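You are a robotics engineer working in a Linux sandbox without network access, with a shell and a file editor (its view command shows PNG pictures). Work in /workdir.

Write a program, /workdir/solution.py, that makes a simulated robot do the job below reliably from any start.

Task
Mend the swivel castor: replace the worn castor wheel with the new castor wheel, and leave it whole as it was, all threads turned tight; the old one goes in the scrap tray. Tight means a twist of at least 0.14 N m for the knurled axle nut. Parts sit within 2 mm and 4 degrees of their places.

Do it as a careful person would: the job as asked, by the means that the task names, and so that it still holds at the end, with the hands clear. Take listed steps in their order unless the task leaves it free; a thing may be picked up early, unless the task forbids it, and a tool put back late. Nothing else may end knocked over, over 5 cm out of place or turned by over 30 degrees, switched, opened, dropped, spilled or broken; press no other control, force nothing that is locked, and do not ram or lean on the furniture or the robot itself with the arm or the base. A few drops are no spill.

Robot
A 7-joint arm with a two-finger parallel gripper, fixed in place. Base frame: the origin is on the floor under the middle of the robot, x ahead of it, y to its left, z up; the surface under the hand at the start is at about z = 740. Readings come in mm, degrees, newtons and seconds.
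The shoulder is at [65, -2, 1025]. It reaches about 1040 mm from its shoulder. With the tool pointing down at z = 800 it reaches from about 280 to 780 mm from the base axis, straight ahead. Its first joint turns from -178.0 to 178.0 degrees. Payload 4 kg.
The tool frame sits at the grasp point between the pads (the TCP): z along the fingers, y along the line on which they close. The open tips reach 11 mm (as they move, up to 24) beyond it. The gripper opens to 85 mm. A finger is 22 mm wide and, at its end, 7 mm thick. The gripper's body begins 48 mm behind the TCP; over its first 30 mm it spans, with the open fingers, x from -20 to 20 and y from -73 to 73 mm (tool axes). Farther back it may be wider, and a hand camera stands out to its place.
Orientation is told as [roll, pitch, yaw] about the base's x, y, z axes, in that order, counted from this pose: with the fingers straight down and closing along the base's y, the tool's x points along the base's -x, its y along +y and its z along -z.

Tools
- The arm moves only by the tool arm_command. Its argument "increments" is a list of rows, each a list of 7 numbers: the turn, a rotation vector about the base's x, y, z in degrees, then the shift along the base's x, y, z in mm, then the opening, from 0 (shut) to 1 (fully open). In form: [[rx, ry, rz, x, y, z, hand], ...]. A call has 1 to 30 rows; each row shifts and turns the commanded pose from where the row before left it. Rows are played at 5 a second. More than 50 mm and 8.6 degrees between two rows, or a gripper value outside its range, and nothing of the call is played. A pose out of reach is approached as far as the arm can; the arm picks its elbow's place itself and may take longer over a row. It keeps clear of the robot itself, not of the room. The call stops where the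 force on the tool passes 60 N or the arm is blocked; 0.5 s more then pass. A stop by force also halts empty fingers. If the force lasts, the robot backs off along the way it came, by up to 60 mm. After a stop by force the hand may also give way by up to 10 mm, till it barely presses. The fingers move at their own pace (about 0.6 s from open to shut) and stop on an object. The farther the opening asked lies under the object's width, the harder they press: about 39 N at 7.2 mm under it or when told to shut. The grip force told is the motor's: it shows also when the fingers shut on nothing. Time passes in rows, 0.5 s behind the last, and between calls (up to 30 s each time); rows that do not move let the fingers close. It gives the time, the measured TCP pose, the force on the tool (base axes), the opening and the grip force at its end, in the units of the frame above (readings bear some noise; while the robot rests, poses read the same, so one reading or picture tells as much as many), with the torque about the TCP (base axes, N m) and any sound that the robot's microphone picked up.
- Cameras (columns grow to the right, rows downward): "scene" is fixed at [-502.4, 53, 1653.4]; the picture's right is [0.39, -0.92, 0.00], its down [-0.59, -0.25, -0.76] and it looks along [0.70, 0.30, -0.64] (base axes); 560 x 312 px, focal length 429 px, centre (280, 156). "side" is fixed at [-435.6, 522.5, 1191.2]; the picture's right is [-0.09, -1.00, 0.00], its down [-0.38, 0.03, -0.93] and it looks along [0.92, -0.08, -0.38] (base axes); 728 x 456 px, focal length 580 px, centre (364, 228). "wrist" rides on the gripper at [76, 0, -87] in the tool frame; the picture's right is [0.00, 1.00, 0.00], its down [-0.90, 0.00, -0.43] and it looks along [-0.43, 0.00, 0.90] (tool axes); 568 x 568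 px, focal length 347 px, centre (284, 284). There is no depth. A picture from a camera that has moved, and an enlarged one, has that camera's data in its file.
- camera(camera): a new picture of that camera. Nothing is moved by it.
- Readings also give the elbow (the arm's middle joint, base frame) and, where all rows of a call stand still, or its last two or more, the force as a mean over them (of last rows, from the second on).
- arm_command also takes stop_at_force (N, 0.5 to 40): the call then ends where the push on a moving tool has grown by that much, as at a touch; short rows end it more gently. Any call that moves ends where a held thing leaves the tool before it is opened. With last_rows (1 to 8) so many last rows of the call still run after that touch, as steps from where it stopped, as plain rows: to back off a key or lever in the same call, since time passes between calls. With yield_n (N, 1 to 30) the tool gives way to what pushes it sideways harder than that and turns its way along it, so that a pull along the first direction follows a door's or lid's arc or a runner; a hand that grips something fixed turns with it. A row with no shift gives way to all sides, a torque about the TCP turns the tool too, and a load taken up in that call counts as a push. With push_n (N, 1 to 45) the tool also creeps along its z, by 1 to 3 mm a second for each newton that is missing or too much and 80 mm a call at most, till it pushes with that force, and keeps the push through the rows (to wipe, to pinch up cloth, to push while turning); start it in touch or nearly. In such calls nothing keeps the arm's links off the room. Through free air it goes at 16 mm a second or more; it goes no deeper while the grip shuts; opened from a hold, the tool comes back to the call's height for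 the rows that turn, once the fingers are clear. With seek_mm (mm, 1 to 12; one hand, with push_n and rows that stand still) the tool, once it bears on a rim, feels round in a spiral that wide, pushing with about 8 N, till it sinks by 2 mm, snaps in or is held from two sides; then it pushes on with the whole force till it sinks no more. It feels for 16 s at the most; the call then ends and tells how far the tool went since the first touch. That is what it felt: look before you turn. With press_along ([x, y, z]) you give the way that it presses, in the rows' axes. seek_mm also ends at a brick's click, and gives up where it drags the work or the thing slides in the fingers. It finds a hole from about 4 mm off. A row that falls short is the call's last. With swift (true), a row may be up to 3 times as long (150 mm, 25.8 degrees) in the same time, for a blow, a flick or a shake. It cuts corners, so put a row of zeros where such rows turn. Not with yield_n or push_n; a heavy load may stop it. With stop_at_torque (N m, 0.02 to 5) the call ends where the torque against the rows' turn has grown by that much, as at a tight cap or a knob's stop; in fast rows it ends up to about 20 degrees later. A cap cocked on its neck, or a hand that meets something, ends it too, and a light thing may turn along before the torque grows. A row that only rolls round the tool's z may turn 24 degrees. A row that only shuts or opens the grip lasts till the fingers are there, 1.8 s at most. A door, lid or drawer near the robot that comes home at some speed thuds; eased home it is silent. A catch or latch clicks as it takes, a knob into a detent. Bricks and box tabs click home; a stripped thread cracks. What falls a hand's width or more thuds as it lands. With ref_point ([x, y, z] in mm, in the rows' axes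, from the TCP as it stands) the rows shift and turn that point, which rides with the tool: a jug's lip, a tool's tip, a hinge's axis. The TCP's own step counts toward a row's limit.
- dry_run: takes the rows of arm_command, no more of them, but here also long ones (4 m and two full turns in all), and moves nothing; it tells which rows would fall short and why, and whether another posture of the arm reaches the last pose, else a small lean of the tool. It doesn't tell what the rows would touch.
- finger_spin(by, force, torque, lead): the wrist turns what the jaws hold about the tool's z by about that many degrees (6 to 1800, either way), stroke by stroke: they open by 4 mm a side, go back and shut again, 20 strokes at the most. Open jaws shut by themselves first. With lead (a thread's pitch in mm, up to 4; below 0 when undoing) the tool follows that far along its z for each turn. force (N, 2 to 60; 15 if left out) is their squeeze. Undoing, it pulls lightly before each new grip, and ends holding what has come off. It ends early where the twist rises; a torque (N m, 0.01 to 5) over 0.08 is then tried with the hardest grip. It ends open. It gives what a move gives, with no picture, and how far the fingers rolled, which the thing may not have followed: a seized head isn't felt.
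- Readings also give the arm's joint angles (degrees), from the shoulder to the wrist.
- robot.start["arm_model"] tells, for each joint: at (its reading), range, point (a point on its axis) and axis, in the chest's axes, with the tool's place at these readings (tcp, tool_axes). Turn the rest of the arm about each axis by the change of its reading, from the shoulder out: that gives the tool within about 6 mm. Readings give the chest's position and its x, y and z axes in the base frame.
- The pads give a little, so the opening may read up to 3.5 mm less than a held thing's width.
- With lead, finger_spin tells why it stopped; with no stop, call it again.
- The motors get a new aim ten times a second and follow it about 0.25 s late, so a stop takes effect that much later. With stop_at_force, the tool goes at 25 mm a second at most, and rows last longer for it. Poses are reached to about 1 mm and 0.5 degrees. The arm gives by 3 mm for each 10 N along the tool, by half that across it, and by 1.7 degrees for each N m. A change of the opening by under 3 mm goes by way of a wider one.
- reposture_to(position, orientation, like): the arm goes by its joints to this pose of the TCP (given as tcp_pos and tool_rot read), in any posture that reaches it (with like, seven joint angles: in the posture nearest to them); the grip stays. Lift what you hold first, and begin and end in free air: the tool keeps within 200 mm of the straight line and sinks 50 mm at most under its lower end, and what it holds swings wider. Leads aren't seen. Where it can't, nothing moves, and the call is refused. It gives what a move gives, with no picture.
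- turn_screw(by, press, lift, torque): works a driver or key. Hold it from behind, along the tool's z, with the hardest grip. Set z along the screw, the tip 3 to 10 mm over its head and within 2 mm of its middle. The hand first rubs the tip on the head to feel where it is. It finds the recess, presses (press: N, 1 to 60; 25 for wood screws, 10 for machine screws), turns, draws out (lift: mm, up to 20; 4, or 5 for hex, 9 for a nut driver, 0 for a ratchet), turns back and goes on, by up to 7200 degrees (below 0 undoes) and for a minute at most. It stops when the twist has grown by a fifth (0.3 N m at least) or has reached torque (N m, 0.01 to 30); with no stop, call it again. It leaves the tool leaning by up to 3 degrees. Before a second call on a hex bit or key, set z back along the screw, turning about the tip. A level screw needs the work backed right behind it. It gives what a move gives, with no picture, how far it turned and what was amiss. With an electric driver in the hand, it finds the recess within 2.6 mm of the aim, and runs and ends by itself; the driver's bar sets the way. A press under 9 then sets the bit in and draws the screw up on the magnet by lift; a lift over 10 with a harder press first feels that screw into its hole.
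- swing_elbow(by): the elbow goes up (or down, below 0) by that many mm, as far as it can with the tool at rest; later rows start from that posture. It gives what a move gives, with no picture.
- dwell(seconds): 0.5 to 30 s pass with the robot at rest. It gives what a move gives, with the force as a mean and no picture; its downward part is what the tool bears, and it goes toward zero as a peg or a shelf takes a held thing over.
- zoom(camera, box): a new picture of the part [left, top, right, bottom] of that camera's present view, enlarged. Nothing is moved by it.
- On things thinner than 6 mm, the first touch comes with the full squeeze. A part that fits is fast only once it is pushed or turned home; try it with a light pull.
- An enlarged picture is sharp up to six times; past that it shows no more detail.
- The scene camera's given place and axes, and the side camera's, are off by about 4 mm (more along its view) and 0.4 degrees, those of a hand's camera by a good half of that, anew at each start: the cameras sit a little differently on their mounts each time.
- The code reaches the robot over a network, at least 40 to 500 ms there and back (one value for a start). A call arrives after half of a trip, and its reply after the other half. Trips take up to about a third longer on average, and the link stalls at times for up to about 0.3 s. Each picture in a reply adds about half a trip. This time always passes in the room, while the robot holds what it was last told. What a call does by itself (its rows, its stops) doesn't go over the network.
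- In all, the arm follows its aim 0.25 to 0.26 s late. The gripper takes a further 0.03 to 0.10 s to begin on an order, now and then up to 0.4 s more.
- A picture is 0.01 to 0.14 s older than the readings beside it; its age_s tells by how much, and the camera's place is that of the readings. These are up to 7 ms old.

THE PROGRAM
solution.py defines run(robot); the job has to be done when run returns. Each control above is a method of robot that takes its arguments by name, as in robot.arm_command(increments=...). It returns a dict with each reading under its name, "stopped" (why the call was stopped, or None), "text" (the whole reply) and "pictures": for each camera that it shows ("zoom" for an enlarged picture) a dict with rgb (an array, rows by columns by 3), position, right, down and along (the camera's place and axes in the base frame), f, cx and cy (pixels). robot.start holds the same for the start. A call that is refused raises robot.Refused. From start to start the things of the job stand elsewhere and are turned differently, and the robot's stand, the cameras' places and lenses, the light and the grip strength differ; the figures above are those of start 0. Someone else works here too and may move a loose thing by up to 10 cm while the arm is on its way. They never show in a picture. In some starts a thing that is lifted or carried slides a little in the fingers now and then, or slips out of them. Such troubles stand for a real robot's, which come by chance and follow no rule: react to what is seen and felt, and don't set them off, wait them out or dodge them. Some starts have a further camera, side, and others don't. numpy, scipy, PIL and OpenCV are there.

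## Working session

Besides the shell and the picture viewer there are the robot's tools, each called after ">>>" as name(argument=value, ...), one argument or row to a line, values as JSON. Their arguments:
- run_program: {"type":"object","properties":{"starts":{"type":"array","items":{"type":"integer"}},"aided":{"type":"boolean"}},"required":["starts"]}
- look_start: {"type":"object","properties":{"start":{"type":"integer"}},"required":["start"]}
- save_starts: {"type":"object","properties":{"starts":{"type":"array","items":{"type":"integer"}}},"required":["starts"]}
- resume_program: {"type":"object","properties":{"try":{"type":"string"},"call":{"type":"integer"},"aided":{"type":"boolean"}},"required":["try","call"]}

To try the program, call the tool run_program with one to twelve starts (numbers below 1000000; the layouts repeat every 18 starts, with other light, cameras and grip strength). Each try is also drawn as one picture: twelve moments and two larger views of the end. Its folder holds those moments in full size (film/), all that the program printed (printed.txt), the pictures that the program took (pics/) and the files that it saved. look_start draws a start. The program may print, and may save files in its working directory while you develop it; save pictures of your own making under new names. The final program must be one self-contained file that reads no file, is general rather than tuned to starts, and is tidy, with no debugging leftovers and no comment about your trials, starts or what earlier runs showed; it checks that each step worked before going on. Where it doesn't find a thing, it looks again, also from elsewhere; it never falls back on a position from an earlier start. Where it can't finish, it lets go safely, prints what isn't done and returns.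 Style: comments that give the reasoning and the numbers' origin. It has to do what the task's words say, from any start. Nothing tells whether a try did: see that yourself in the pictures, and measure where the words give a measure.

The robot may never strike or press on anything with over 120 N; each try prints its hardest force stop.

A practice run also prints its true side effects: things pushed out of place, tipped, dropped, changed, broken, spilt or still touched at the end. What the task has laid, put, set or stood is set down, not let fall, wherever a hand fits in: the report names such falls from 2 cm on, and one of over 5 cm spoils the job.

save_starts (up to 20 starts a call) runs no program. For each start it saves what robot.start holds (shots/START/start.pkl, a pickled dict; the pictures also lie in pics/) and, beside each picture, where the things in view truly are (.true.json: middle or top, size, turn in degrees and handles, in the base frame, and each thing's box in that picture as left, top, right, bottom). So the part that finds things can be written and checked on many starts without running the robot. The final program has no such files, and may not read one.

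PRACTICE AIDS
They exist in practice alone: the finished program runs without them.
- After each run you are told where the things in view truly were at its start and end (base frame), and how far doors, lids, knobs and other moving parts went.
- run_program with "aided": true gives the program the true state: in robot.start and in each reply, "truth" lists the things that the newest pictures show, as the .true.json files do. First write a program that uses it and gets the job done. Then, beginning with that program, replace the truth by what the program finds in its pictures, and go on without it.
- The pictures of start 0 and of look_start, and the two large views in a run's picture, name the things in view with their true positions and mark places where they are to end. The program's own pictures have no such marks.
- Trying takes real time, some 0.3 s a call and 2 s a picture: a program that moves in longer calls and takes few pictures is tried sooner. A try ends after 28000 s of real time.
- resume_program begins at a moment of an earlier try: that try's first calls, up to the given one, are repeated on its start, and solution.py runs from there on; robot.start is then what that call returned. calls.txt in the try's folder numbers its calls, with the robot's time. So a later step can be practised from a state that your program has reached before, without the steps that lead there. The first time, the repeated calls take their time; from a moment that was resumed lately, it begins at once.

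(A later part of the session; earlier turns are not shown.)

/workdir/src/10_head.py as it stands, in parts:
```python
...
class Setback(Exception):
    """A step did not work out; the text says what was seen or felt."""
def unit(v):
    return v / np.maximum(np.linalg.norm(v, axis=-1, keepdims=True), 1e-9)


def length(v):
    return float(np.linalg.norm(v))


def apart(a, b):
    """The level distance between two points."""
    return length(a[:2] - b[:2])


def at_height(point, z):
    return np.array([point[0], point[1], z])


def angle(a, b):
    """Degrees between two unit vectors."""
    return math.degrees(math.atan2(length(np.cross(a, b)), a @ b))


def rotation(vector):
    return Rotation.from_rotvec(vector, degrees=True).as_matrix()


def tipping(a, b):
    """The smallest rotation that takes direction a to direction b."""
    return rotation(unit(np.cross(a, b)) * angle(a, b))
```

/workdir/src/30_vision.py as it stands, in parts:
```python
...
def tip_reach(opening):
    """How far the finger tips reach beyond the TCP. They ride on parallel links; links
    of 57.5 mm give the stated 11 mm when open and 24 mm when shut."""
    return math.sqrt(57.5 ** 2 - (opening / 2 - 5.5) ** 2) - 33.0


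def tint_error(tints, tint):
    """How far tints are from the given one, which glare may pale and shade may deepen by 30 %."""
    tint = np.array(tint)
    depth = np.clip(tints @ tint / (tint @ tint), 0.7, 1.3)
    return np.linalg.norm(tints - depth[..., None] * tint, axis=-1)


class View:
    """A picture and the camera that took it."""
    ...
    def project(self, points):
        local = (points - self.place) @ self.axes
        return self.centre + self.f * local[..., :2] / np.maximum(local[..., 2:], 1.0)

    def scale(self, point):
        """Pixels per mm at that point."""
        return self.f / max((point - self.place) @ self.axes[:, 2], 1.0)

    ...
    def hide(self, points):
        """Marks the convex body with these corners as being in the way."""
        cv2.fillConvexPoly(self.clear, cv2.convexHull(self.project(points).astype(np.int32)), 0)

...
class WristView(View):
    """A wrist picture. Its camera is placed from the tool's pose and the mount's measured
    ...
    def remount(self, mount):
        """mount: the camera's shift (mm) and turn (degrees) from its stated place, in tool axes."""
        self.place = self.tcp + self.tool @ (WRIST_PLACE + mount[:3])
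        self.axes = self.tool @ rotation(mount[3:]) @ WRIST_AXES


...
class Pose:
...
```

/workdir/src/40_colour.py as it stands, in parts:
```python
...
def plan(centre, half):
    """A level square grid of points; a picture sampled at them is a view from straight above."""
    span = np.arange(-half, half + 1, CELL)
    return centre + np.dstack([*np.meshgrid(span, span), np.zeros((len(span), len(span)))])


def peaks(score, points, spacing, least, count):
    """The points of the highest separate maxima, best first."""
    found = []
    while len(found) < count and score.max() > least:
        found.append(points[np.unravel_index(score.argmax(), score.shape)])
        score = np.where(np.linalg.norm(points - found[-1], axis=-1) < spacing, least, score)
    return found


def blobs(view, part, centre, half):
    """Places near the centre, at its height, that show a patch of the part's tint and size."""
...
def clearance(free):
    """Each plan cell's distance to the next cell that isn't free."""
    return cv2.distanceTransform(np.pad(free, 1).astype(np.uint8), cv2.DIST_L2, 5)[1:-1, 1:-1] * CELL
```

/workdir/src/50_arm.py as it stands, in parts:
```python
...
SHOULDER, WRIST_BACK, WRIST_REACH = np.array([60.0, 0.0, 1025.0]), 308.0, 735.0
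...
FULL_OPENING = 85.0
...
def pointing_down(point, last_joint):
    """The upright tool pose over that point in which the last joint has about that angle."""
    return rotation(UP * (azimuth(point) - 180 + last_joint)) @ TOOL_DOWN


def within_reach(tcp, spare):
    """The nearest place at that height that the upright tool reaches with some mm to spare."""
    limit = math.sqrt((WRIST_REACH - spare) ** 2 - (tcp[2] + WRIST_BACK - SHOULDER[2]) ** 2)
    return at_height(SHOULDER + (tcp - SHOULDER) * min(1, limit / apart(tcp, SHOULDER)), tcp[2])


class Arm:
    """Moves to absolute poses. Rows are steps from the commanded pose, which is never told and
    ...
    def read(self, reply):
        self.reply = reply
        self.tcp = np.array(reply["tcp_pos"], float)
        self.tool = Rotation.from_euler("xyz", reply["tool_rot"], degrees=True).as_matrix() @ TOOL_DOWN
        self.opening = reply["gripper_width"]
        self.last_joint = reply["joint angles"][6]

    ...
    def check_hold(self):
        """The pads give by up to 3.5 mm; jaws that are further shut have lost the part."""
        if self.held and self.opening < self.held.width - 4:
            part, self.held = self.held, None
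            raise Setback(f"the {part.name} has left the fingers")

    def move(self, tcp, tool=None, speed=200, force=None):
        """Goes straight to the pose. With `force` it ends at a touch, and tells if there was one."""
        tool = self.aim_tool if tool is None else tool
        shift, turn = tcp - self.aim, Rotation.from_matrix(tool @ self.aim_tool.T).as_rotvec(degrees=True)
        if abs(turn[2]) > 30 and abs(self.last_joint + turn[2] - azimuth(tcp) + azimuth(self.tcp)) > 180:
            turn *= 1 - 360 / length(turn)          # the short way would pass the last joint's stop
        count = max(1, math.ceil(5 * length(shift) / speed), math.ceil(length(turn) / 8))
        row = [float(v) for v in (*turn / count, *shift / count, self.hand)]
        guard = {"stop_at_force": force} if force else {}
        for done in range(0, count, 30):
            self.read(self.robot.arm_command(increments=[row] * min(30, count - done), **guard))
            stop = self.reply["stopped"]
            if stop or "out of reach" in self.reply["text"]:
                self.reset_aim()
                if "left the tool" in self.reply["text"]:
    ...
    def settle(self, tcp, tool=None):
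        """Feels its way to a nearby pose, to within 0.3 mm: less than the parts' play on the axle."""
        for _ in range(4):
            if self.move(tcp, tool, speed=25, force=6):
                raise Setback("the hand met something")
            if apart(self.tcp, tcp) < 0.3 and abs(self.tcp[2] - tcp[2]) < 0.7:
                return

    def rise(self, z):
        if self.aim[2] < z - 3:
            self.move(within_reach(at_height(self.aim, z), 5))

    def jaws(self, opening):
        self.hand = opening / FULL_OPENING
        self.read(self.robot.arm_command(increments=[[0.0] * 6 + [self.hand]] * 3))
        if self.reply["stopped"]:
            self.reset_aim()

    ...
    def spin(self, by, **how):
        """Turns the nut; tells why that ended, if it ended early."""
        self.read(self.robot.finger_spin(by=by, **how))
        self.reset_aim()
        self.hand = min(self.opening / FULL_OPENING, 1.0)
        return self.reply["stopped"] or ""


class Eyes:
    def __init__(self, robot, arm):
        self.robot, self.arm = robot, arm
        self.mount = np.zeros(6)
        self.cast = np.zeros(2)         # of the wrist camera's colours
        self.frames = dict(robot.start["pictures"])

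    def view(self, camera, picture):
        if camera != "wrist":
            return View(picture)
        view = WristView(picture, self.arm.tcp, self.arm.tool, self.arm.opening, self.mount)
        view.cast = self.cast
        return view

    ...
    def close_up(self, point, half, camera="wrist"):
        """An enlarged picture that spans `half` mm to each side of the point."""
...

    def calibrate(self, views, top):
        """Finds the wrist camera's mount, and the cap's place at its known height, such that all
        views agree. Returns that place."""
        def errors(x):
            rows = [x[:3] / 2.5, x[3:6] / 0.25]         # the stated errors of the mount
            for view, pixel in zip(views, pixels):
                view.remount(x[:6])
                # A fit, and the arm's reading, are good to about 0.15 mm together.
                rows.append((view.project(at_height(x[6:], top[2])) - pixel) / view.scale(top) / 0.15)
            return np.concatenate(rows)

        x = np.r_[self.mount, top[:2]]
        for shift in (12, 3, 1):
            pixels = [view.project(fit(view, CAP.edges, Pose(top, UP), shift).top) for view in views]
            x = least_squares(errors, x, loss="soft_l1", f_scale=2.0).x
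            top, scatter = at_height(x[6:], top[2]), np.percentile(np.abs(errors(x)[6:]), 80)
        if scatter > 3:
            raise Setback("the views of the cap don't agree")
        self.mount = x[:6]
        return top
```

```bash
cd /workdir && cat > src/60_job.py <<'E'
# ---------------------------------------------------------------------------- the job

PITCH = 1.25            # M8
TIGHT = 0.14            # the task's figure
SPIN_TORQUE = 0.25      # asked of finger_spin, to be well over TIGHT
HOVER = 50.0            # TCP above a part's top for a look: the part then shows clear of the fingers
TRIES = 5


def ring(pose, radius, depth=0.0):
    """Points on a circle round the pose's axis."""
    turns = np.radians(np.arange(0, 360, 10))
    return (pose.top - depth * pose.axis
            + radius * np.c_[np.cos(turns), np.sin(turns)] @ np.linalg.svd(pose.axis[None])[2][1:])


def sight(view, part, guess, shift, rise=0.0, lean=0.0, least=0.6):
    """The part's pose near the guess, or None if it isn't there. The right part bears out 0.7 or
    more of its edges and a wrong one up to 0.55; colour settles the doubtful cases. The cap's
    plain outline fits any hub, so it always needs its colour."""
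    pose = fit(view, part.edges, guess, shift, rise, lean)
    tints, seen = view.tints(ring(pose, part.face))
    coloured = seen.any() and tint_error(np.median(tints[seen], 0), part.tint) < 1.5 * TINT_SLACK
    unmistakable = pose.support > 0.75 and part is not CAP
    near = length(pose.top - guess.top) < 1.5 * (shift + rise)
    return pose if near and (unmistakable or coloured and pose.support > least) else None


class Job:
    def __init__(self, robot):
        self.arm = Arm(robot)
        self.eyes = Eyes(robot, self.arm)
        self.table = STATED_TABLE
        self.top = at_height(self.arm.tcp, self.table + CASTOR_HEIGHT)      # of the cap on its axle
        self.upright = self.arm.tool    # the tool's working pose
        self.where = {}                 # the last known pose of each part that isn't held or lost
        self.tray = None
        self.spots = self.room = self.elbow_room = None     # the plan of the bare table
        self.blocked = []               # spots on it where something was felt after all

    # ---- getting to know the place

    def find_castor(self):
        """A red patch counts only if an enlarged picture shows a whole castor of the right size
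        round it, as printed pictures of castors have red caps too. Between looks the hand draws
        back and turns: that frees the fixed cameras' view and shows the wrist camera another side."""
        arm, eyes = self.arm, self.eyes
        area = np.array([300.0, 0.0, self.top[2] - CAP.height / 3])
        for last_joint in math.copysign(1, arm.last_joint) * np.array([90, 20, -50, -120, 0]):
            for camera in eyes.frames:
                for spot in blobs(eyes.picture(camera), CAP, area, 750)[:3]:
                    pose = fit(eyes.close_up(spot, 90, camera), CASTOR_EDGES, Pose(spot, UP), 30, 40)
                    if pose.support > 0.55:
                        return pose.top
            arm.rise(self.table + 340)
            inward = unit(at_height(SHOULDER - arm.aim, 0)) * np.clip(apart(arm.aim, SHOULDER) - 330, 0, 60)
            arm.move(arm.aim + inward, pointing_down(arm.aim, last_joint))
        raise Setback("no castor in sight")

    def feel_cap(self, start, force):
        """The height of the cap's top, felt with shut fingers from `start` mm above."""
        tips = self.top + tip_reach(0) * UP
        self.arm.move(tips + start * UP, self.upright)
        self.arm.jaws(0)
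        if not self.arm.move(tips - start * UP, speed=10, force=force):
            raise Setback("the cap can't be felt")
        return self.arm.tcp[2] - tip_reach(0)

    def survey(self):
        """Finds the axle, calibrates the wrist camera and maps the table."""
        arm, eyes = self.arm, self.eyes
        arm.jaws(FULL_OPENING)
        top = self.find_castor()
        # At +-90 degrees the last joint is far from its stops and the camera is beside the hand,
        # not between it and whatever stands behind the work.
        turns = [pointing_down(top, math.copysign(a, a * arm.last_joint)) for a in (90, 0, -90)]
        self.upright = turns[0]
        lookout = self.table + 290          # three pictures from here cover 300 mm round the castor
        arm.rise(lookout)
        overviews, close_ups = [], []
        for tool in turns:
            arm.move(within_reach(at_height(top, lookout), 25), tool)
            overviews.append(eyes.picture())
            pose = fit(eyes.close_up(top, 85), CASTOR_EDGES, Pose(top, UP), 35, 35)
            if pose.support < 0.5:
                raise Setback("the castor doesn't show from above")
            top = pose.top
            close_ups.append(eyes.close_up(top, 40))
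        # The cap from three sides, far, near and from straight above: enough to tell the camera's
        # place on the hand from its tilt and from the cap's own place.
        for tool, back in zip(turns[::-1] + turns[:1], (0, 0, 0, WRIST_PLACE[0])):
            arm.move(top + HOVER * UP - back * tool[:, 0], tool)
            close_ups.append(eyes.close_up(top, 32))
        self.top = eyes.calibrate(close_ups, top)
        self.top[2] = self.feel_cap(12, 3)
        arm.rise(self.top[2] + HOVER)
        self.top = eyes.calibrate(close_ups, self.top, felt=True)
        self.table = self.top[2] - CASTOR_HEIGHT
        self.where = {part: self.seat(part) for part in (CAP, NUT, GUARD, BEARING, WORN)}
        self.map_table(overviews)

    def map_table(self, views):
        """Finds the tray, the new wheel and the bare wood."""
        middle = at_height(self.top, self.table)
        self.eyes.casts["wrist"] = colour_cast(views, middle)
        self.spots, bare = plan(middle, 340), False
        for view in views:
            view.remount(self.eyes.mount)
            view.cast = self.eyes.casts["wrist"]
            # Wood seen from any side is bare; from the others it may be hidden or in glare.
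            tints, seen = view.tints(self.spots)
            bare = bare | (seen & (tint_error(tints, WOOD) < 0.1))
        bare = cv2.medianBlur(bare.astype(np.uint8), 5) > 0         # scratches aren't things
        self.tray = find_tray(views, middle + TRAY_RIM * UP, 480)
        if self.tray is None:
            self.tray = find_tray([self.eyes.picture("scene")], middle + TRAY_RIM * UP, 600)
        if self.tray is None:
            raise Setback("no scrap tray in sight")
        self.where[NEW] = self.search(NEW, middle)
        # The castor's plate, the tray and the wheel are low. Anything else may be tall, or the edge.
        low = [(middle, 150), (self.tray, 120), (self.where[NEW].top, 65)]
        known = np.any([self.distances(centre) < radius for centre, radius in low], axis=0)
        self.room, self.elbow_room = clearance(bare), clearance(bare | known)

    def distances(self, point):
        return np.linalg.norm((self.spots - point)[..., :2], axis=-1)

    def free_spot(self, part):
        """A bare spot near the castor, with room for the open fingers (45 mm to each side) and, if
        possible, with the hand and its camera (105 mm) clear of anything that may be tall."""
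        need = max(part.radius + 15, 48)
        fits = (self.room > need) & (self.distances(self.top) > NEW.radius + need + 15)
        fits &= (self.distances(SHOULDER) > 300) & (self.distances(SHOULDER) < WRIST_REACH - 50)
        things = [(pose.top, other.radius) for other, pose in self.where.items()]
        for centre, radius in things + [(spot, 40) for spot in self.blocked]:
            fits &= self.distances(centre) > max(need + radius, 48 + part.radius)
        if not fits.any():
            raise Setback(f"no free spot for the {part.name}")
        cost = self.distances(self.top) + 3 * np.maximum(105 - self.elbow_room, 0)
        return self.spots[fits][cost[fits].argmin()]

    # ---- finding a part

    def seat(self, part):
        return Pose(self.top - part.seat * UP, UP)

    def on_axle(self, pose):
        return apart(pose.top, self.top) < 3

    def travel(self, tcp, tool):
        """Takes the empty hand there, passing above the castor."""
        arm, clear = self.arm, self.top[2] + 45
        if apart(arm.aim, tcp) > 25:
            arm.rise(clear)
            if tcp[2] < clear:
                arm.move(within_reach(at_height(tcp, clear), 5), tool)
        arm.move(tcp, tool)

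    def look(self, part, guess, shift):
        """The part, if it is still near the guess. The axle hides some edges of what is on it."""
        view = self.eyes.close_up(guess.top, part.radius + 16)
        if self.on_axle(guess):
            return sight(view, part, guess, 1.0, least=0.45)
        return sight(view, part, guess, shift, *((6, 8) if guess.tilt else ()))

    def visit(self, part, guess):
        """Looks at the part from just above."""
        self.arm.hand = part.opening / FULL_OPENING
        self.travel(guess.top + HOVER * guess.axis, tipping(UP, guess.axis) @ self.upright)
        return self.look(part, guess, 10)

    def search(self, part, near):
        """Looks for the part from above the point and from places round it."""
        self.arm.rise(self.table + 200)
        self.arm.hand = 1.0
        near = at_height(near, self.table + part.height)
        for x, y in ((0, 0), (120, 0), (-120, 0), (0, 90), (0, -90)):
            lookout = at_height(near + self.upright @ [x, y, 0], self.table + 290)
            self.arm.move(within_reach(lookout, 25), self.upright)
            spots = blobs(self.eyes.picture(), part, near, 330)
            for lean in (0, 35):
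                for spot in spots:
                    view = self.eyes.close_up(spot, 1.5 * part.radius + 20)
                    # What doesn't stand flat on the table lies on something, and so nearer.
                    guess = Pose(spot + lean * unit(view.place - spot), UP)
                    pose = sight(view, part, guess, 8 + part.radius / 3, 1.3 * lean, lean)
                    if pose and all(other is part or other.edges != part.edges or apart(pose.top, known.top) > 30
                                    for other, known in self.where.items()):
                        return pose
        raise Setback(f"the {part.name} is nowhere to be seen")

    def locate(self, part):
        """Ends above the part, and tells its pose."""
        known = self.where.get(part)
        pose = known and self.visit(part, known)
        if not pose:
            self.where[part] = self.search(part, known.top if known else self.arm.tcp)
            pose = self.visit(part, self.where[part])
        if not pose:
            raise Setback(f"the {part.name} is no longer where it was seen")
        self.where[part] = pose
        return pose

    # ---- handling a part

    def pick(self, part, pose):
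        arm, mounted = self.arm, self.on_axle(pose)
        stand_off = tip_reach(part.width) - part.bite
        # A last look with the tips just above it: someone may have moved it meanwhile.
        if arm.move(pose.top + (stand_off + part.bite + 6) * pose.axis, force=5):
            raise Setback("the hand met something")
        again = self.look(part, pose, 4)
        if not again or apart(again.top, pose.top) > 2:
            raise Setback(f"the {part.name} has moved")
        pose = Pose(at_height(self.top, again.top[2]), UP) if mounted else again
        grasp = pose.top + stand_off * pose.axis
        arm.settle(grasp, tipping(UP, pose.axis) @ self.upright)
        if mounted and part is NUT:
            self.unscrew()
        arm.jaws(0)
        if abs(arm.opening - part.width) > 3.5:
            width = arm.opening
            arm.jaws(max(part.opening, min(width + 10, FULL_OPENING)))
            raise Setback(f"the jaws shut to {width:.0f} mm, which is not the {part.name}")
        arm.held = part
        del self.where[part]
        lifted = at_height(grasp, self.carry_height(part))
        if not mounted:
            arm.move(within_reach(lifted, 5), speed=100)
        elif arm.move(lifted, force=25):
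            arm.move(grasp, force=5)
            self.release(part, pose)
            raise Setback(f"the {part.name} doesn't come off the axle")

    def carry_height(self, part):
        """TCP height at which the held part clears the axle even if it hangs askew by 10 degrees."""
        return self.top[2] + 0.17 * part.radius + part.height + tip_reach(part.width) - part.bite

    def carry(self, part, point):
        """Brings the held part over the point and turns it level, however it has slid in the
        fingers. Returns the step from its top to the TCP, or None if it can't be made out."""
        arm, height = self.arm, self.carry_height(part)
        arm.rise(height)
        arm.move(within_reach(at_height(point, height), 15), self.upright, speed=125)
        for _ in range(3):
            guess = Pose(arm.tcp + (tip_reach(part.width) - part.bite) * arm.tool[:, 2], -arm.tool[:, 2])
            view = self.eyes.close_up(guess.top, min(part.radius, 30) + 14)
            arm.check_hold()
            pose = sight(view, part, guess, 3, 4, 5, least=0.7) or sight(view, part, guess, 8, 8, 30)
            if not pose:
                return None
            if pose.tilt < 2.5:
                return arm.tcp - pose.top
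            level = tipping(pose.axis, UP)
            arm.settle(pose.top + level @ (arm.tcp - pose.top), level @ arm.tool)
        return None

    def release(self, part, pose):
        self.arm.held = None
        self.arm.jaws(part.opening)
        self.where[part] = pose

    def set_down(self, part, spot):
        """Stands the held part on the spot; it lets go only on feeling the surface at its height."""
        arm, offset = self.arm, self.carry(part, spot)
        if offset is None:
            offset = (tip_reach(part.width) - part.bite) * UP
        goal = within_reach(spot + part.height * UP + offset, 15)
        arm.move(goal + (TRAY_RIM + 8) * UP, speed=125)         # nothing loose is higher
        touched = arm.move(goal + 4 * UP, force=4) or arm.move(goal - 8 * UP, speed=10, force=4)
        if not touched or abs(arm.tcp[2] - goal[2]) > 3:
            self.blocked.append(spot)
            raise Setback(f"the {part.name} came to rest {arm.tcp[2] - goal[2]:.0f} mm off its height")
        self.release(part, Pose(goal - offset, UP))

    def confirm(self, part):
        """Checks that the part is where it was left."""
        if not self.visit(part, self.where[part]):
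            raise Setback(f"the {part.name} isn't where it was left")

    def back_off(self):
        """After a setback: stands a held part on the table and lifts the hand clear."""
        if self.arm.held:
            self.set_down(self.arm.held, self.free_spot(self.arm.held))
        self.arm.rise(self.top[2] + 70)

    # ---- the nut and the cap

    def unscrew(self):
        # The nut is about 6 turns deep; a call of 20 strokes makes 2 to 5.
        for _ in range(6):
            if "come off" in self.arm.spin(-1800, force=30, lead=-PITCH, torque=2 * SPIN_TORQUE):
                return
        raise Setback("the nut doesn't come off")

    def screw_home(self):
        """Runs the held nut down till it is tight, then measures the twist that it holds."""
        arm = self.arm
        arm.held, self.where[NUT] = None, self.seat(NUT)
        if not any(arm.spin(1800, force=30, lead=PITCH, torque=SPIN_TORQUE) for _ in range(5)):
            raise Setback("the nut turns without getting tight")
        arm.jaws(0)
        twist = 0.0
        for _ in range(12):     # 0.4 degrees add at most 0.25 N m, as the arm gives 1.7 degrees per N m
            twist = arm.twist(0.4)
            if twist > 1.4 * TIGHT:
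                break
        arm.jaws(NUT.opening)
        arm.rise(self.top[2] + 40)
        if twist < 1.2 * TIGHT:
            raise Setback(f"the nut holds only {twist:.2f} N m")
        print(f"The nut holds {twist:.2f} N m.")

    def press_cap(self):
        """The cap snaps on at 8 to 13 N; it must then stand as high as it did at first."""
        self.arm.rise(self.top[2] + 32)
        proud = self.feel_cap(8, 20) - self.top[2]
        self.arm.rise(self.top[2] + HOVER)
        if proud > 0.5:
            raise Setback(f"the cap stands {proud:.1f} mm too high")

    # ---- the steps

    def take_off(self, part):
        pose = self.locate(part)
        if pose.tilt or pose.top[2] > self.table + part.height + 2:     # else it stands on the table
            self.pick(part, pose)
            self.set_down(part, self.free_spot(part))
            self.confirm(part)

    def scrap(self, part):
        self.pick(part, self.locate(part))
        # The tray is looked at again past the held wheel, since it may have been moved.
        for _ in range(3):
            self.arm.move(within_reach(at_height(self.tray, self.carry_height(part)), 15), self.upright, 125)
            view = self.eyes.picture()
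            held = Pose(self.arm.tcp, UP)
            view.hide(np.vstack([ring(held, part.radius + 3, depth) for depth in (12, 42)]))
            tray = find_tray([view], self.tray, 240)
            if tray is None:
                tray = find_tray([self.eyes.picture("scene")], self.tray, 240)
            if tray is None:
                raise Setback("the tray has gone")
            if apart(tray, self.tray) < 10:
                break
            self.tray = tray
        self.set_down(part, at_height(self.tray, self.table + TRAY_FLOOR))
        self.confirm(part)

    def put_on(self, part):
        arm, seat = self.arm, self.seat(part)
        self.pick(part, self.locate(part))
        # The nut stops on the thread's start, 8 mm over its seat, and the cap on its snap ring.
        stops_at = {NUT: 9.5, CAP: 5.0}.get(part, 1.5)
        for _ in range(3):
            offset = self.carry(part, self.top)
            if offset is None:
                raise Setback(f"the {part.name} can't be made out in the fingers")
            # The nut is spun about the tool's axis, so that must be the axle too.
            if part is NUT and (length(offset[:2]) > 1.2 or angle(-arm.tool[:, 2], UP) > 2):
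                raise Setback("the nut has slid in the fingers")
            goal = seat.top + offset
            arm.settle(at_height(goal, self.top[2] - AXLE_TIP + 4 + part.height + offset[2]))
            touched = arm.move(goal - 5 * UP, speed=5 if part is NUT else 15, force=4)
            if touched and arm.tcp[2] - goal[2] < stops_at:
                break
        else:
            raise Setback(f"the {part.name} stops {arm.tcp[2] - goal[2]:.0f} mm over its seat")
        if part is NUT:
            self.screw_home()
        else:
            arm.move(goal - 6 * UP, speed=10, force=10)
            self.release(part, seat)
        if part is CAP:
            self.press_cap()
        self.confirm(part)


def run(robot):
    job = Job(robot)
    stack = (CAP, NUT, GUARD, BEARING)
    steps = [("find the castor, the new wheel and the tray", job.survey, ())]
    steps += [(f"take off the {part.name}", job.take_off, (part,)) for part in stack]
    steps += [("put the worn wheel in the scrap tray", job.scrap, (WORN,))]
    steps += [(f"fit the {part.name}", job.put_on, (part,)) for part in (NEW, *reversed(stack))]

    def succeeds(name, step, parts=()):
        try:
            step(*parts)
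        except (Setback, robot.Refused) as trouble:
            print(f"Trying to {name}: {trouble}.")
            return False
        return True

    def clear_hand():
        return any(succeeds("clear the hand", job.back_off) for _ in range(3))

    for done, step in enumerate(steps):
        for _ in range(TRIES):
            if succeeds(*step):
                break
            clear_hand()
        else:
            print("Not done: " + "; ".join(name for name, _, _ in steps[done:]) + ".")
            return
    job.arm.rise(job.top[2] + 130)
    print("The castor is mended and the worn wheel is in the scrap tray.")
E
python - <<'E'
s=open('src/50_arm.py').read()
s=s.replace('''        count = max(1, math.ceil(5 * length(shift) / speed)''','''        speed = min(speed, 25) if force else speed
        count = max(1, math.ceil(5 * length(shift) / speed)''')
s=s.replace("self.move(tcp, tool, speed=25, force=6)","self.move(tcp, tool, force=6)")
s=s.replace('''        return self.reply["stopped"] or ""
''','''        return self.reply["stopped"] or ""

    def twist(self, by):
        """Turns the hand clockwise, as seen from above, and tells the torque that opposes it."""
        rows = [[0, 0, -by, 0, 0, 0, self.hand]] + [[0, 0, 0, 0, 0, 0, self.hand]] * 2
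        self.read(self.robot.arm_command(increments=rows))
        self.aim_tool = rotation(-by * UP) @ self.aim_tool
        return self.reply["torque"][2]
''')
s=s.replace('''        self.cast = np.zeros(2)         # of the wrist camera's colours
        self.frames = dict(robot.start["pictures"])
''','''        self.frames = robot.start["pictures"]
        self.casts = {camera: colour_cast([View(picture)], at_height(arm.tcp, STATED_TABLE))
                      for camera, picture in self.frames.items()}
''')
s=s.replace('''        if camera != "wrist":
            return View(picture)
        view = WristView(picture, self.arm.tcp, self.arm.tool, self.arm.opening, self.mount)
        view.cast = self.cast
''','''        arm = self.arm
        view = WristView(picture, arm.tcp, arm.tool, arm.opening, self.mount) if camera == "wrist" else View(picture)
        view.cast = self.casts[camera]
''')
a=s.index("    def calibrate(")
s=s[:a]+'''    def calibrate(self, views, top, felt=False):
        """Finds the wrist camera's mount and the cap's place such that all views agree, and returns
        that place. Pictures alone can't tell the camera's height from the cap's; a felt one can."""
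        def errors(x):
            rows = [x[:3] / 2.5, x[3:6] / 0.25,         # the stated errors of the mount
                    [(x[8] - top[2]) / (0.05 if felt else 30)]]
            for view, pixel in zip(views, pixels):
                view.remount(x[:6])
                # A fit and the arm's reading are together good to about 0.15 mm.
                rows.append((view.project(x[6:]) - pixel) / view.scale(top) / 0.15)
            return np.concatenate(rows)

        x = np.r_[self.mount, top]
        for shift in (12, 3, 1):
            pixels = [view.project(fit(view, CAP.edges, Pose(x[6:], UP), shift).top) for view in views]
            x = least_squares(errors, x, loss="soft_l1", f_scale=2.0).x
        if np.percentile(np.abs(errors(x)), 80) > 3:
            raise Setback("the views of the cap don't agree")
        self.mount = x[:6]
        return x[6:]


'''
open('src/50_arm.py','w').write(s)
s=open('src/40_colour.py').read()
s=s.replace('''def peaks(''','''def colour_cast(views, centre):
    """A camera's error of tint, from the wood round that point of the table."""
    tints = []
    for view in views:
        shown, seen = view.tints(plan(centre, 200))
        tints.append(shown[seen] + view.cast)
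    tints = np.vstack(tints)
    wood = tints[tint_error(tints, WOOD) < 0.2]
    return np.median(wood, 0) - WOOD if len(wood) > 1000 else np.zeros(2)


def peaks(''')
open('src/40_colour.py','w').write(s)
E
cat > dev.py <<'E'


# ======== DEV ONLY
import json as _json, time as _time, traceback as _tb, pickle as _pk
np.set_printoptions(precision=2, suppress=True, linewidth=200)
_LOG=[]; _T={}; _META=[]
def _log(*a): _LOG.append(' '.join(str(x) for x in a))
_SKIP=("joints allow a turn about the tool's z of",'clock','tcp_pos','tool_rot','contact_force','torque','gripper_width','finger_force','joint angles','elbow','chest position','chest axes','mean force')
_N={'hub cap':'hub cap','axle nut':'knurled axle nut','thread guard':'thread guard','bearing':'wheel bearing','worn wheel':'worn castor wheel','new wheel':'new castor wheel'}
class _Proxy:
    def __init__(s,r): s.r=r; s.start=r.start; s.Refused=r.Refused; s.n=0; s.last=r.start
    def __getattr__(s,name):
        def call(**k):
            import sys
            f=sys._getframe(1); who=[]
            while f and f.f_code.co_name not in('succeeds','run'): who.append(f.f_code.co_name); f=f.f_back
            r=getattr(s.r,name)(**k); s.n+=1
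            for t in r.get('truth') or []: _T[t['name']]=t
            who='<'.join(w for w in who if w[0]!='<')
            if 'tcp_pos' in r:
                s.last=r
                extra=[l[:150] for l in r['text'].split('\n') if l.split(':')[0] not in _SKIP]
                _log(s.n,who,r['clock'],r['tcp_pos'],r['tool_rot'],'F',r.get('mean force',r['contact_force']),'Tz',r['torque'][2],'w',r['gripper_width'],'j7',r['joint angles'][6],extra or '')
            elif r.get('pictures'):
                for cam,c in r['pictures'].items():
                    _META.append(dict({a:(v.tolist() if hasattr(v,'tolist') else v) for a,v in c.items() if a!='rgb'},n=s.n,who=who,cam=k.get('camera'),tcp=s.last['tcp_pos'],rot=s.last['tool_rot'],w=s.last['gripper_width'],truth=r.get('truth'),text=r['text'][:200]))
                _log(s.n,who,name,k)
            else: _log(s.n,who,name,r['text'][:300])
            return r
        return call
_sight=sight
def sight(view,part,guess,*a,**k):
    p=_sight(view,part,guess,*a,**k); t=_T.get(_N[part.name],{}); q=_FIT[0]
    _log('      sight',part.name,a,'OK' if p else 'no','sup %.2f'%q.support,q.top,'tilt %.1f'%q.tilt,'| truth',t.get('centre'),t.get('foot_top_z'),t.get('tilt'))
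    return p
_fit=fit; _FIT=[None]
def fit(view,edges,*a,**k):
    p=_FIT[0]=_fit(view,edges,*a,**k)
    if edges is CASTOR_EDGES: _log('      castor %.2f'%p.support,p.top)
    return p
_ft=find_tray
def find_tray(*a):
    p=_ft(*a); _log('      tray',p,_T.get('castor scrap',{}).get('top')); return p
_cal=Eyes.calibrate
def _c(s,*a,**k):
    p=_cal(s,*a,**k); _log('      cal',p,s.mount,_T.get('hub cap',{}).get('centre')); return p
Eyes.calibrate=_c
_J=[]; _ji=Job.__init__
def _i(s,r): _J.append(s); _ji(s,r)
Job.__init__=_i
_print=print
def print(*a): _log('PRINT',*a); _print(*a)
_run=run
def run(robot):
    p=_Proxy(robot)
    try: _run(p)
    except Exception: print(_tb.format_exc()[-700:])
    finally:
        open('log.txt','w').write('\n'.join(_LOG)+'\n'); j=_J[0]
        _json.dump(dict(pics=_META,mount=j.eyes.mount.tolist(),cast=j.eyes.casts['wrist'].tolist(),top=j.top.tolist()),open('meta2.json','w'))
        if j.room is not None: cv2.imwrite('map.png',np.dstack([np.clip(j.room*3,0,255),np.clip(j.elbow_room*2,0,255),(j.room>0)*120]).astype(np.uint8))
        _print('calls',p.n,'clock',p.last['clock'])
E
cat > build.sh <<'E'
#!/bin/bash
cd /workdir; cat src/[0-9]*.py > final.py
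if [ "$1" = final ]; then cp final.py solution.py; else cat final.py dev.py $2 > solution.py; fi
python -c "import solution" && wc -l final.py
E
chmod +x build.sh; ./build.sh
```

```text
994 final.py
```

>>> run_program(
  starts=[0,8,14,1],
  aided=true,
)

```text
start 0: the program ran to its end; ended at 923 s after 482 calls; force stops 0; side effects: none; picture: runs/013_start0/film.png
truly, at the start (base frame, mm): new castor wheel middle [143.0, 557.0, 754.0], turned -125.0 degrees; thread guard middle [300.0, 480.0, 803.0], turned 0.0 degrees; hub cap middle [300.0, 480.0, 817.0], turned 0.0 degrees; worn castor wheel middle [300.0, 480.0, 783.0], turned 0.0 degrees; castor scrap top [507.0, 436.0, 744.0], turned 19.0 degrees; purple gift box middle [-55.0, 480.0, 757.0], turned 0.0 degrees; scrap tray middle [507.0, 436.0, 756.0], turned 19.0 degrees
truly, at the end (base frame, mm): new castor wheel middle [300.0, 480.0, 783.0], turned -125.0 degrees; thread guard middle [300.0, 480.0, 803.0], turned 0.0 degrees; knurled axle nut middle [300.0, 480.0, 814.0], turned -12.0 degrees; hub cap middle [300.0, 480.0, 817.0], turned 0.0 degrees; worn castor wheel middle [505.0, 440.0, 758.0], turned 0.0 degrees; castor scrap top [507.0, 436.0, 744.0], turned 19.0 degrees; scrap tray middle [507.0, 436.0, 756.0], turned 19.0 degrees; castor leaflet middle [407.0, 777.0, 873.0], turned 2.0 degrees; purple gift box middle [-55.0, 480.0, 757.0], turned 0.0 degrees
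The nut holds 0.28 N m.
Trying to fit the hub cap: the cap can't be felt.
Trying to fit the hub cap: the cap can't be felt.
Trying to fit the hub cap: the cap can't be felt.
Trying to fit the hub cap: the cap can't be felt.
Trying to fit the hub cap: the cap can't be felt.
Not done: fit the hub cap.
calls 482 clock 922.5

start 8: the program ran to its end; ended at 221 s after 199 calls; force stops 0; side effects: none; picture: runs/013_start8/film.png
truly, at the start (base frame, mm): new castor wheel middle [309.0, 571.0, 754.0], turned -97.0 degrees; thread guard middle [410.0, 481.0, 803.0], turned -45.0 degrees; hub cap middle [410.0, 481.0, 817.0], turned -45.0 degrees; worn castor wheel middle [410.0, 481.0, 783.0], turned -45.0 degrees; castor scrap top [615.0, 339.0, 744.0], turned -51.0 degrees; purple gift box middle [159.0, 732.0, 757.0], turned -45.0 degrees
truly, at the end (base frame, mm): new castor wheel middle [309.0, 571.0, 754.0], turned -97.0 degrees; thread guard middle [410.0, 481.0, 803.0], turned -45.0 degrees; knurled axle nut middle [410.0, 481.0, 814.0], turned -45.0 degrees; hub cap middle [506.0, 309.0, 749.0], turned 170.0 degrees; worn castor wheel middle [410.0, 481.0, 783.0], turned -45.0 degrees; castor scrap top [615.0, 339.0, 744.0], turned -51.0 degrees; scrap tray middle [615.0, 339.0, 756.0], turned -51.0 degrees; castor leaflet middle [631.0, 655.0, 873.0], turned -45.0 degrees
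Trying to take off the hub cap: the hub cap came to rest 8 mm off its height.
Trying to clear the hand: the hub cap came to rest 8 mm off its height.
Trying to clear the hand: the hub cap came to rest 8 mm off its height.
Trying to clear the hand: the hub cap came to rest 7 mm off its height.
Trying to take off the hub cap: the hub cap is no longer where it was seen.
Trying to clear the hand: the hub cap came to rest -4 mm off its height.
Trying to clear the hand: the hub cap came to rest -5 mm off its height.
Trying to clear the hand: the hub cap came to rest -5 mm off its height.
Trying to take off the hub cap: the hub cap is no longer where it was seen.
Trying to clear the hand: the hub cap came to rest -4 mm off its height.
Trying to clear the hand: the hub cap came to rest -4 mm off its height.
Trying to clear the hand: no free spot for the hub cap.
Trying to take off the hub cap: the hub cap is no longer where it was seen.
Trying to clear the hand: no free spot for the hub cap.
Trying to clear the hand: no free spot for the hub cap.
Trying to clear the hand: no free spot for the hub cap.
Trying to take off the hub cap: the hub cap is no longer where it was seen.
Trying to clear the hand: no free spot for the hub cap.
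Trying to clear the hand: no free spot for the hub cap.
Trying to clear the hand: no free spot for the hub cap.
Not done: take off the hub cap; take off the axle nut; take off the thread guard; take off the bearing; put the worn wheel in the scrap tray; fit the new wheel; fit the bearing; fit the thread guard; fit the axle nut; fit the hub cap.
calls 199 clock 220.9

start 14: the program ran to its end; ended at 900 s after 774 calls; force stops 0; side effects: none; picture: runs/013_start14/film.png
truly, at the start (base frame, mm): new castor wheel middle [643.0, 105.0, 754.0], turned 49.0 degrees; thread guard middle [630.0, -50.0, 803.0], turned -90.0 degrees; hub cap middle [630.0, -50.0, 817.0], turned -90.0 degrees; worn castor wheel middle [630.0, -50.0, 783.0], turned -90.0 degrees; castor scrap top [682.0, -250.0, 744.0], turned -65.0 degrees; scrap tray middle [682.0, -250.0, 756.0], turned -65.0 degrees
truly, at the end (base frame, mm): new castor wheel middle [630.0, -50.0, 783.0], turned 43.0 degrees; thread guard middle [630.0, -50.0, 803.0], turned -90.0 degrees; knurled axle nut middle [543.0, 23.0, 746.0], turned 95.0 degrees; hub cap middle [542.0, -121.0, 749.0], turned -90.0 degrees; worn castor wheel middle [683.0, -247.0, 758.0], turned -90.0 degrees; purple gift box middle [630.0, 305.0, 757.0], turned -90.0 degrees; pink gift box middle [558.0, 505.0, 757.0], turned -90.0 degrees; teal gift box middle [752.0, 505.0, 757.0], turned -90.0 degrees
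Trying to take off the thread guard: the thread guard is no longer where it was seen.
Trying to take off the thread guard: the thread guard is nowhere to be seen.
Trying to take off the thread guard: the thread guard isn't where it was left.
Trying to fit the new wheel: the new wheel has moved.
Trying to fit the thread guard: the thread guard is no longer where it was seen.
Trying to fit the thread guard: the thread guard has moved.
Trying to fit the thread guard: the thread guard isn't where it was left.
Trying to fit the thread guard: the thread guard is no longer where it was seen.
Trying to fit the thread guard: the arm stopped short: out of reach.
Not done: fit the thread guard; fit the axle nut; fit the hub cap.
calls 774 clock 899.8

start 1: the program ran to its end; ended at 671 s after 393 calls; force stops 0; side effects: none; picture: runs/013_start1/film.png
truly, at the start (base frame, mm): new castor wheel middle [690.0, 96.0, 754.0], turned -31.0 degrees; thread guard middle [680.0, -50.0, 803.0], turned -90.0 degrees; hub cap middle [680.0, -50.0, 817.0], turned -90.0 degrees; worn castor wheel middle [680.0, -50.0, 783.0], turned -90.0 degrees; castor scrap top [723.0, -283.0, 744.0], turned -105.0 degrees
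truly, at the end (base frame, mm): new castor wheel middle [690.0, 96.0, 754.0], turned -31.0 degrees; wheel bearing middle [566.0, -34.0, 747.0], turned -90.0 degrees; thread guard middle [624.0, -171.0, 745.0], turned -90.0 degrees; knurled axle nut middle [592.0, 22.0, 746.0], turned -83.0 degrees; hub cap middle [577.0, -101.0, 749.0], turned -90.0 degrees; worn castor wheel middle [722.0, -277.0, 758.0], turned -90.0 degrees; castor scrap top [725.0, -284.0, 744.0], turned -105.0 degrees; scrap tray middle [725.0, -284.0, 756.0], turned -105.0 degrees; castor leaflet middle [973.0, 22.0, 873.0], turned -86.0 degrees
Trying to put the worn wheel in the scrap tray: the worn wheel isn't where it was left.
Trying to put the worn wheel in the scrap tray: the worn wheel isn't where it was left.
Trying to put the worn wheel in the scrap tray: the worn wheel isn't where it was left.
Trying to put the worn wheel in the scrap tray: the worn wheel isn't where it was left.
Trying to put the worn wheel in the scrap tray: the worn wheel isn't where it was left.
Not done: put the worn wheel in the scrap tray; fit the new wheel; fit the bearing; fit the thread guard; fit the axle nut; fit the hub cap.
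calls 393 clock 670.6
```

```bash
cd /workdir && wc -l src/* | tail -9; for s in 0 8 14 1; do echo == $s; grep -E "castor |cal |tray |feel_cap<survey" runs/013_start$s/log.txt | cut -c1-230 | head -14; done; grep press_cap runs/013_start0/log.txt | head -5 | cut -c1-250
```

```text
   13 src/00_doc.py
   46 src/10_head.py
   51 src/20_parts.py
  235 src/30_vision.py
   69 src/40_colour.py
  173 src/50_arm.py
  407 src/60_job.py
  994 total
== 0
      castor 0.71 [292.85 480.52 829.43]
      castor 0.96 [297.54 481.29 823.74]
      castor 0.95 [301.01 482.67 823.92]
      castor 0.97 [302.39 478.34 823.72]
      cal [299.96 479.97 822.54] [-0.75 -0.73 -0.1  -0.12 -0.29  0.05] [300.0, 480.0, 817.0]
44 move<feel_cap<survey 47.6 [300.9, 478.0, 858.7] [-0.2, -0.2, -26.0] F [0.5, -0.1, 0.1] Tz -0.01 w 85.1 j7 88.7 
45 jaws<feel_cap<survey 49.5 [300.4, 478.8, 858.9] [-0.1, -0.1, -26.0] F [0.21, -0.09, -0.15] Tz -0.01 w 0.0 j7 88.7 
46 move<feel_cap<survey 51.6 [300.8, 479.6, 849.6] [-0.2, 0.0, -26.0] F [0.3, 0.0, -0.2] Tz -0.02 w 0.0 j7 88.6 ["stopped in row 7: the force on the tool changed by as much as was asked; the commanded pose now lies on the row's li
      cal [300.15 479.79 825.36] [-1.02 -0.67 -2.71 -0.08 -0.29 -0.05] [300.0, 480.0, 817.0]
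      tray [504.15 439.79 771.56] [507.0, 436.0, 744.0]
      tray [506.15 435.79 771.56] [507.0, 436.0, 744.0]
== 8
      castor 0.20 [467.56 621.51 874.35]
      castor 0.88 [398.33 485.08 829.13]
      castor 0.91 [411.82 481.11 823.31]
      castor 0.98 [410.11 478.8  823.38]
      castor 0.95 [408.23 480.8  823.08]
      cal [410.09 480.77 820.27] [ 1.6  -2.71  0.37 -0.23  0.1  -0.11] [410.0, 481.0, 817.0]
47 move<feel_cap<survey 46.8 [410.9, 478.6, 856.2] [0.0, -0.1, -35.1] F [0.1, 0.1, -0.3] Tz 0.01 w 85.2 j7 92.5 
48 jaws<feel_cap<survey 48.5 [410.3, 479.3, 856.6] [0.1, 0.1, -35.0] F [-0.1, 0.03, -0.1] Tz -0.01 w 0.2 j7 92.5 
49 move<feel_cap<survey 50.2 [410.4, 480.5, 849.5] [0.1, 0.1, -35.0] F [0.1, 0.3, -0.6] Tz -0.01 w 0.2 j7 92.4 ["stopped in row 6: the force on the tool changed by as much as was asked; the commanded pose now lies on the row's lin
      cal [410.15 480.81 825.26] [ 1.59 -2.79 -4.57 -0.26  0.11 -0.02] [410.0, 481.0, 817.0]
      tray [612.15 340.81 771.46] [615.0, 339.0, 744.0]
== 14
      castor 0.23 [804.08  50.04 852.14]
      castor 0.88 [632.65 -43.25 831.93]
      castor 0.99 [630.6  -47.46 823.27]
      castor 0.96 [628.19 -49.12 823.55]
      castor 0.93 [629.69 -52.16 823.46]
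      cal [630.18 -49.8  821.12] [ 2.99 -0.04  0.09 -0.05 -0.02 -0.  ] [630.0, -50.0, 817.0]
47 move<feel_cap<survey 46.9 [632.0, -49.7, 858.4] [0.1, 0.1, 85.5] F [0.1, -0.9, -0.5] Tz 0.01 w 85.1 j7 -77.4 
48 jaws<feel_cap<survey 48.7 [632.0, -49.6, 858.5] [0.1, 0.1, 85.5] F [-0.01, -0.06, 0.05] Tz -0.02 w 0.3 j7 -77.4 
49 move<feel_cap<survey 50.6 [631.0, -49.2, 849.4] [0.1, 0.1, 85.5] F [0.3, -0.4, 0.8] Tz -0.02 w 0.3 j7 -77.2 ["stopped in row 7: the force on the tool changed by as much as was asked; the commanded pose now lies on the row's lin
      cal [630.08 -49.78 825.16] [ 2.89  0.23 -3.9  -0.   -0.02  0.01] [630.0, -50.0, 817.0]
      tray [ 682.08 -247.78  771.36] [682.0, -250.0, 744.0]
      tray [ 682.08 -249.78  771.36] [682.0, -250.0, 744.0]
== 1
      castor 0.69 [684.96 -44.15 829.52]
      castor 0.93 [680.72 -49.46 828.25]
      castor 0.98 [679.85 -50.36 828.07]
      castor 0.98 [679.28 -49.97 828.05]
      cal [679.9  -49.75 825.15] [ 1.61 -0.35  0.01 -0.01 -0.19  0.32] [680.0, -50.0, 817.0]
42 move<feel_cap<survey 50.7 [681.1, -51.2, 861.8] [0.1, -0.2, -94.3] F [-0.5, -0.6, 0.5] Tz 0.01 w 85.4 j7 86.6 
43 jaws<feel_cap<survey 52.6 [681.1, -50.2, 861.6] [0.1, -0.1, -94.2] F [-0.06, 0.06, -0.19] Tz 0.01 w 0.0 j7 86.7 
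44 move<feel_cap<survey 55.1 [679.5, -50.3, 849.5] [0.0, 0.0, -94.2] F [-0.6, 0.6, 1.2] Tz -0.03 w 0.0 j7 86.6 ["stopped in row 9: the force on the tool changed by as much as was asked; the commanded pose now lies on the row's lin
      cal [679.99 -49.79 825.26] [ 1.36 -0.3   0.22  0.04 -0.16  0.18] [680.0, -50.0, 817.0]
      tray [ 723.99 -277.79  771.46] [723.0, -283.0, 744.0]
      tray [ 723.99 -281.79  771.46] [723.0, -283.0, 744.0]
      tray [ 723.99 -281.79  771.46] [723.0, -283.0, 744.0]
      tray [ 723.99 -281.79  771.46] [723.0, -284.0, 744.0]
      tray [ 725.99 -283.79  771.46] [725.0, -284.0, 744.0]
366 move<rise<press_cap<put_on 789.1 [298.9, 480.9, 859.2] [0.1, 0.1, -26.0] F [0.6, -0.3, 0.3] Tz 0.0 w 49.4 j7 68.0 
367 move<feel_cap<press_cap<put_on 790.0 [299.6, 480.1, 856.7] [0.0, 0.1, -26.0] F [-1.3, -0.2, 0.2] Tz 0.02 w 49.4 j7 68.0 
368 jaws<feel_cap<press_cap<put_on 791.6 [299.5, 480.1, 856.7] [0.0, 0.1, -26.0] F [0.07, 0.0, 0.04] Tz -0.03 w 0.0 j7 68.0 
369 move<feel_cap<press_cap<put_on 793.8 [299.6, 479.3, 849.6] [0.1, 0.2, -25.9] F [-3.0, -2.3, 12.0] Tz -0.01 w 0.0 j7 67.7 
392 move<rise<press_cap<put_on 818.8 [300.3, 479.0, 858.8] [0.2, 0.1, -25.6] F [-0.4, 0.3, -0.3] Tz -0.01 w 49.6 j7 68.4 
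```

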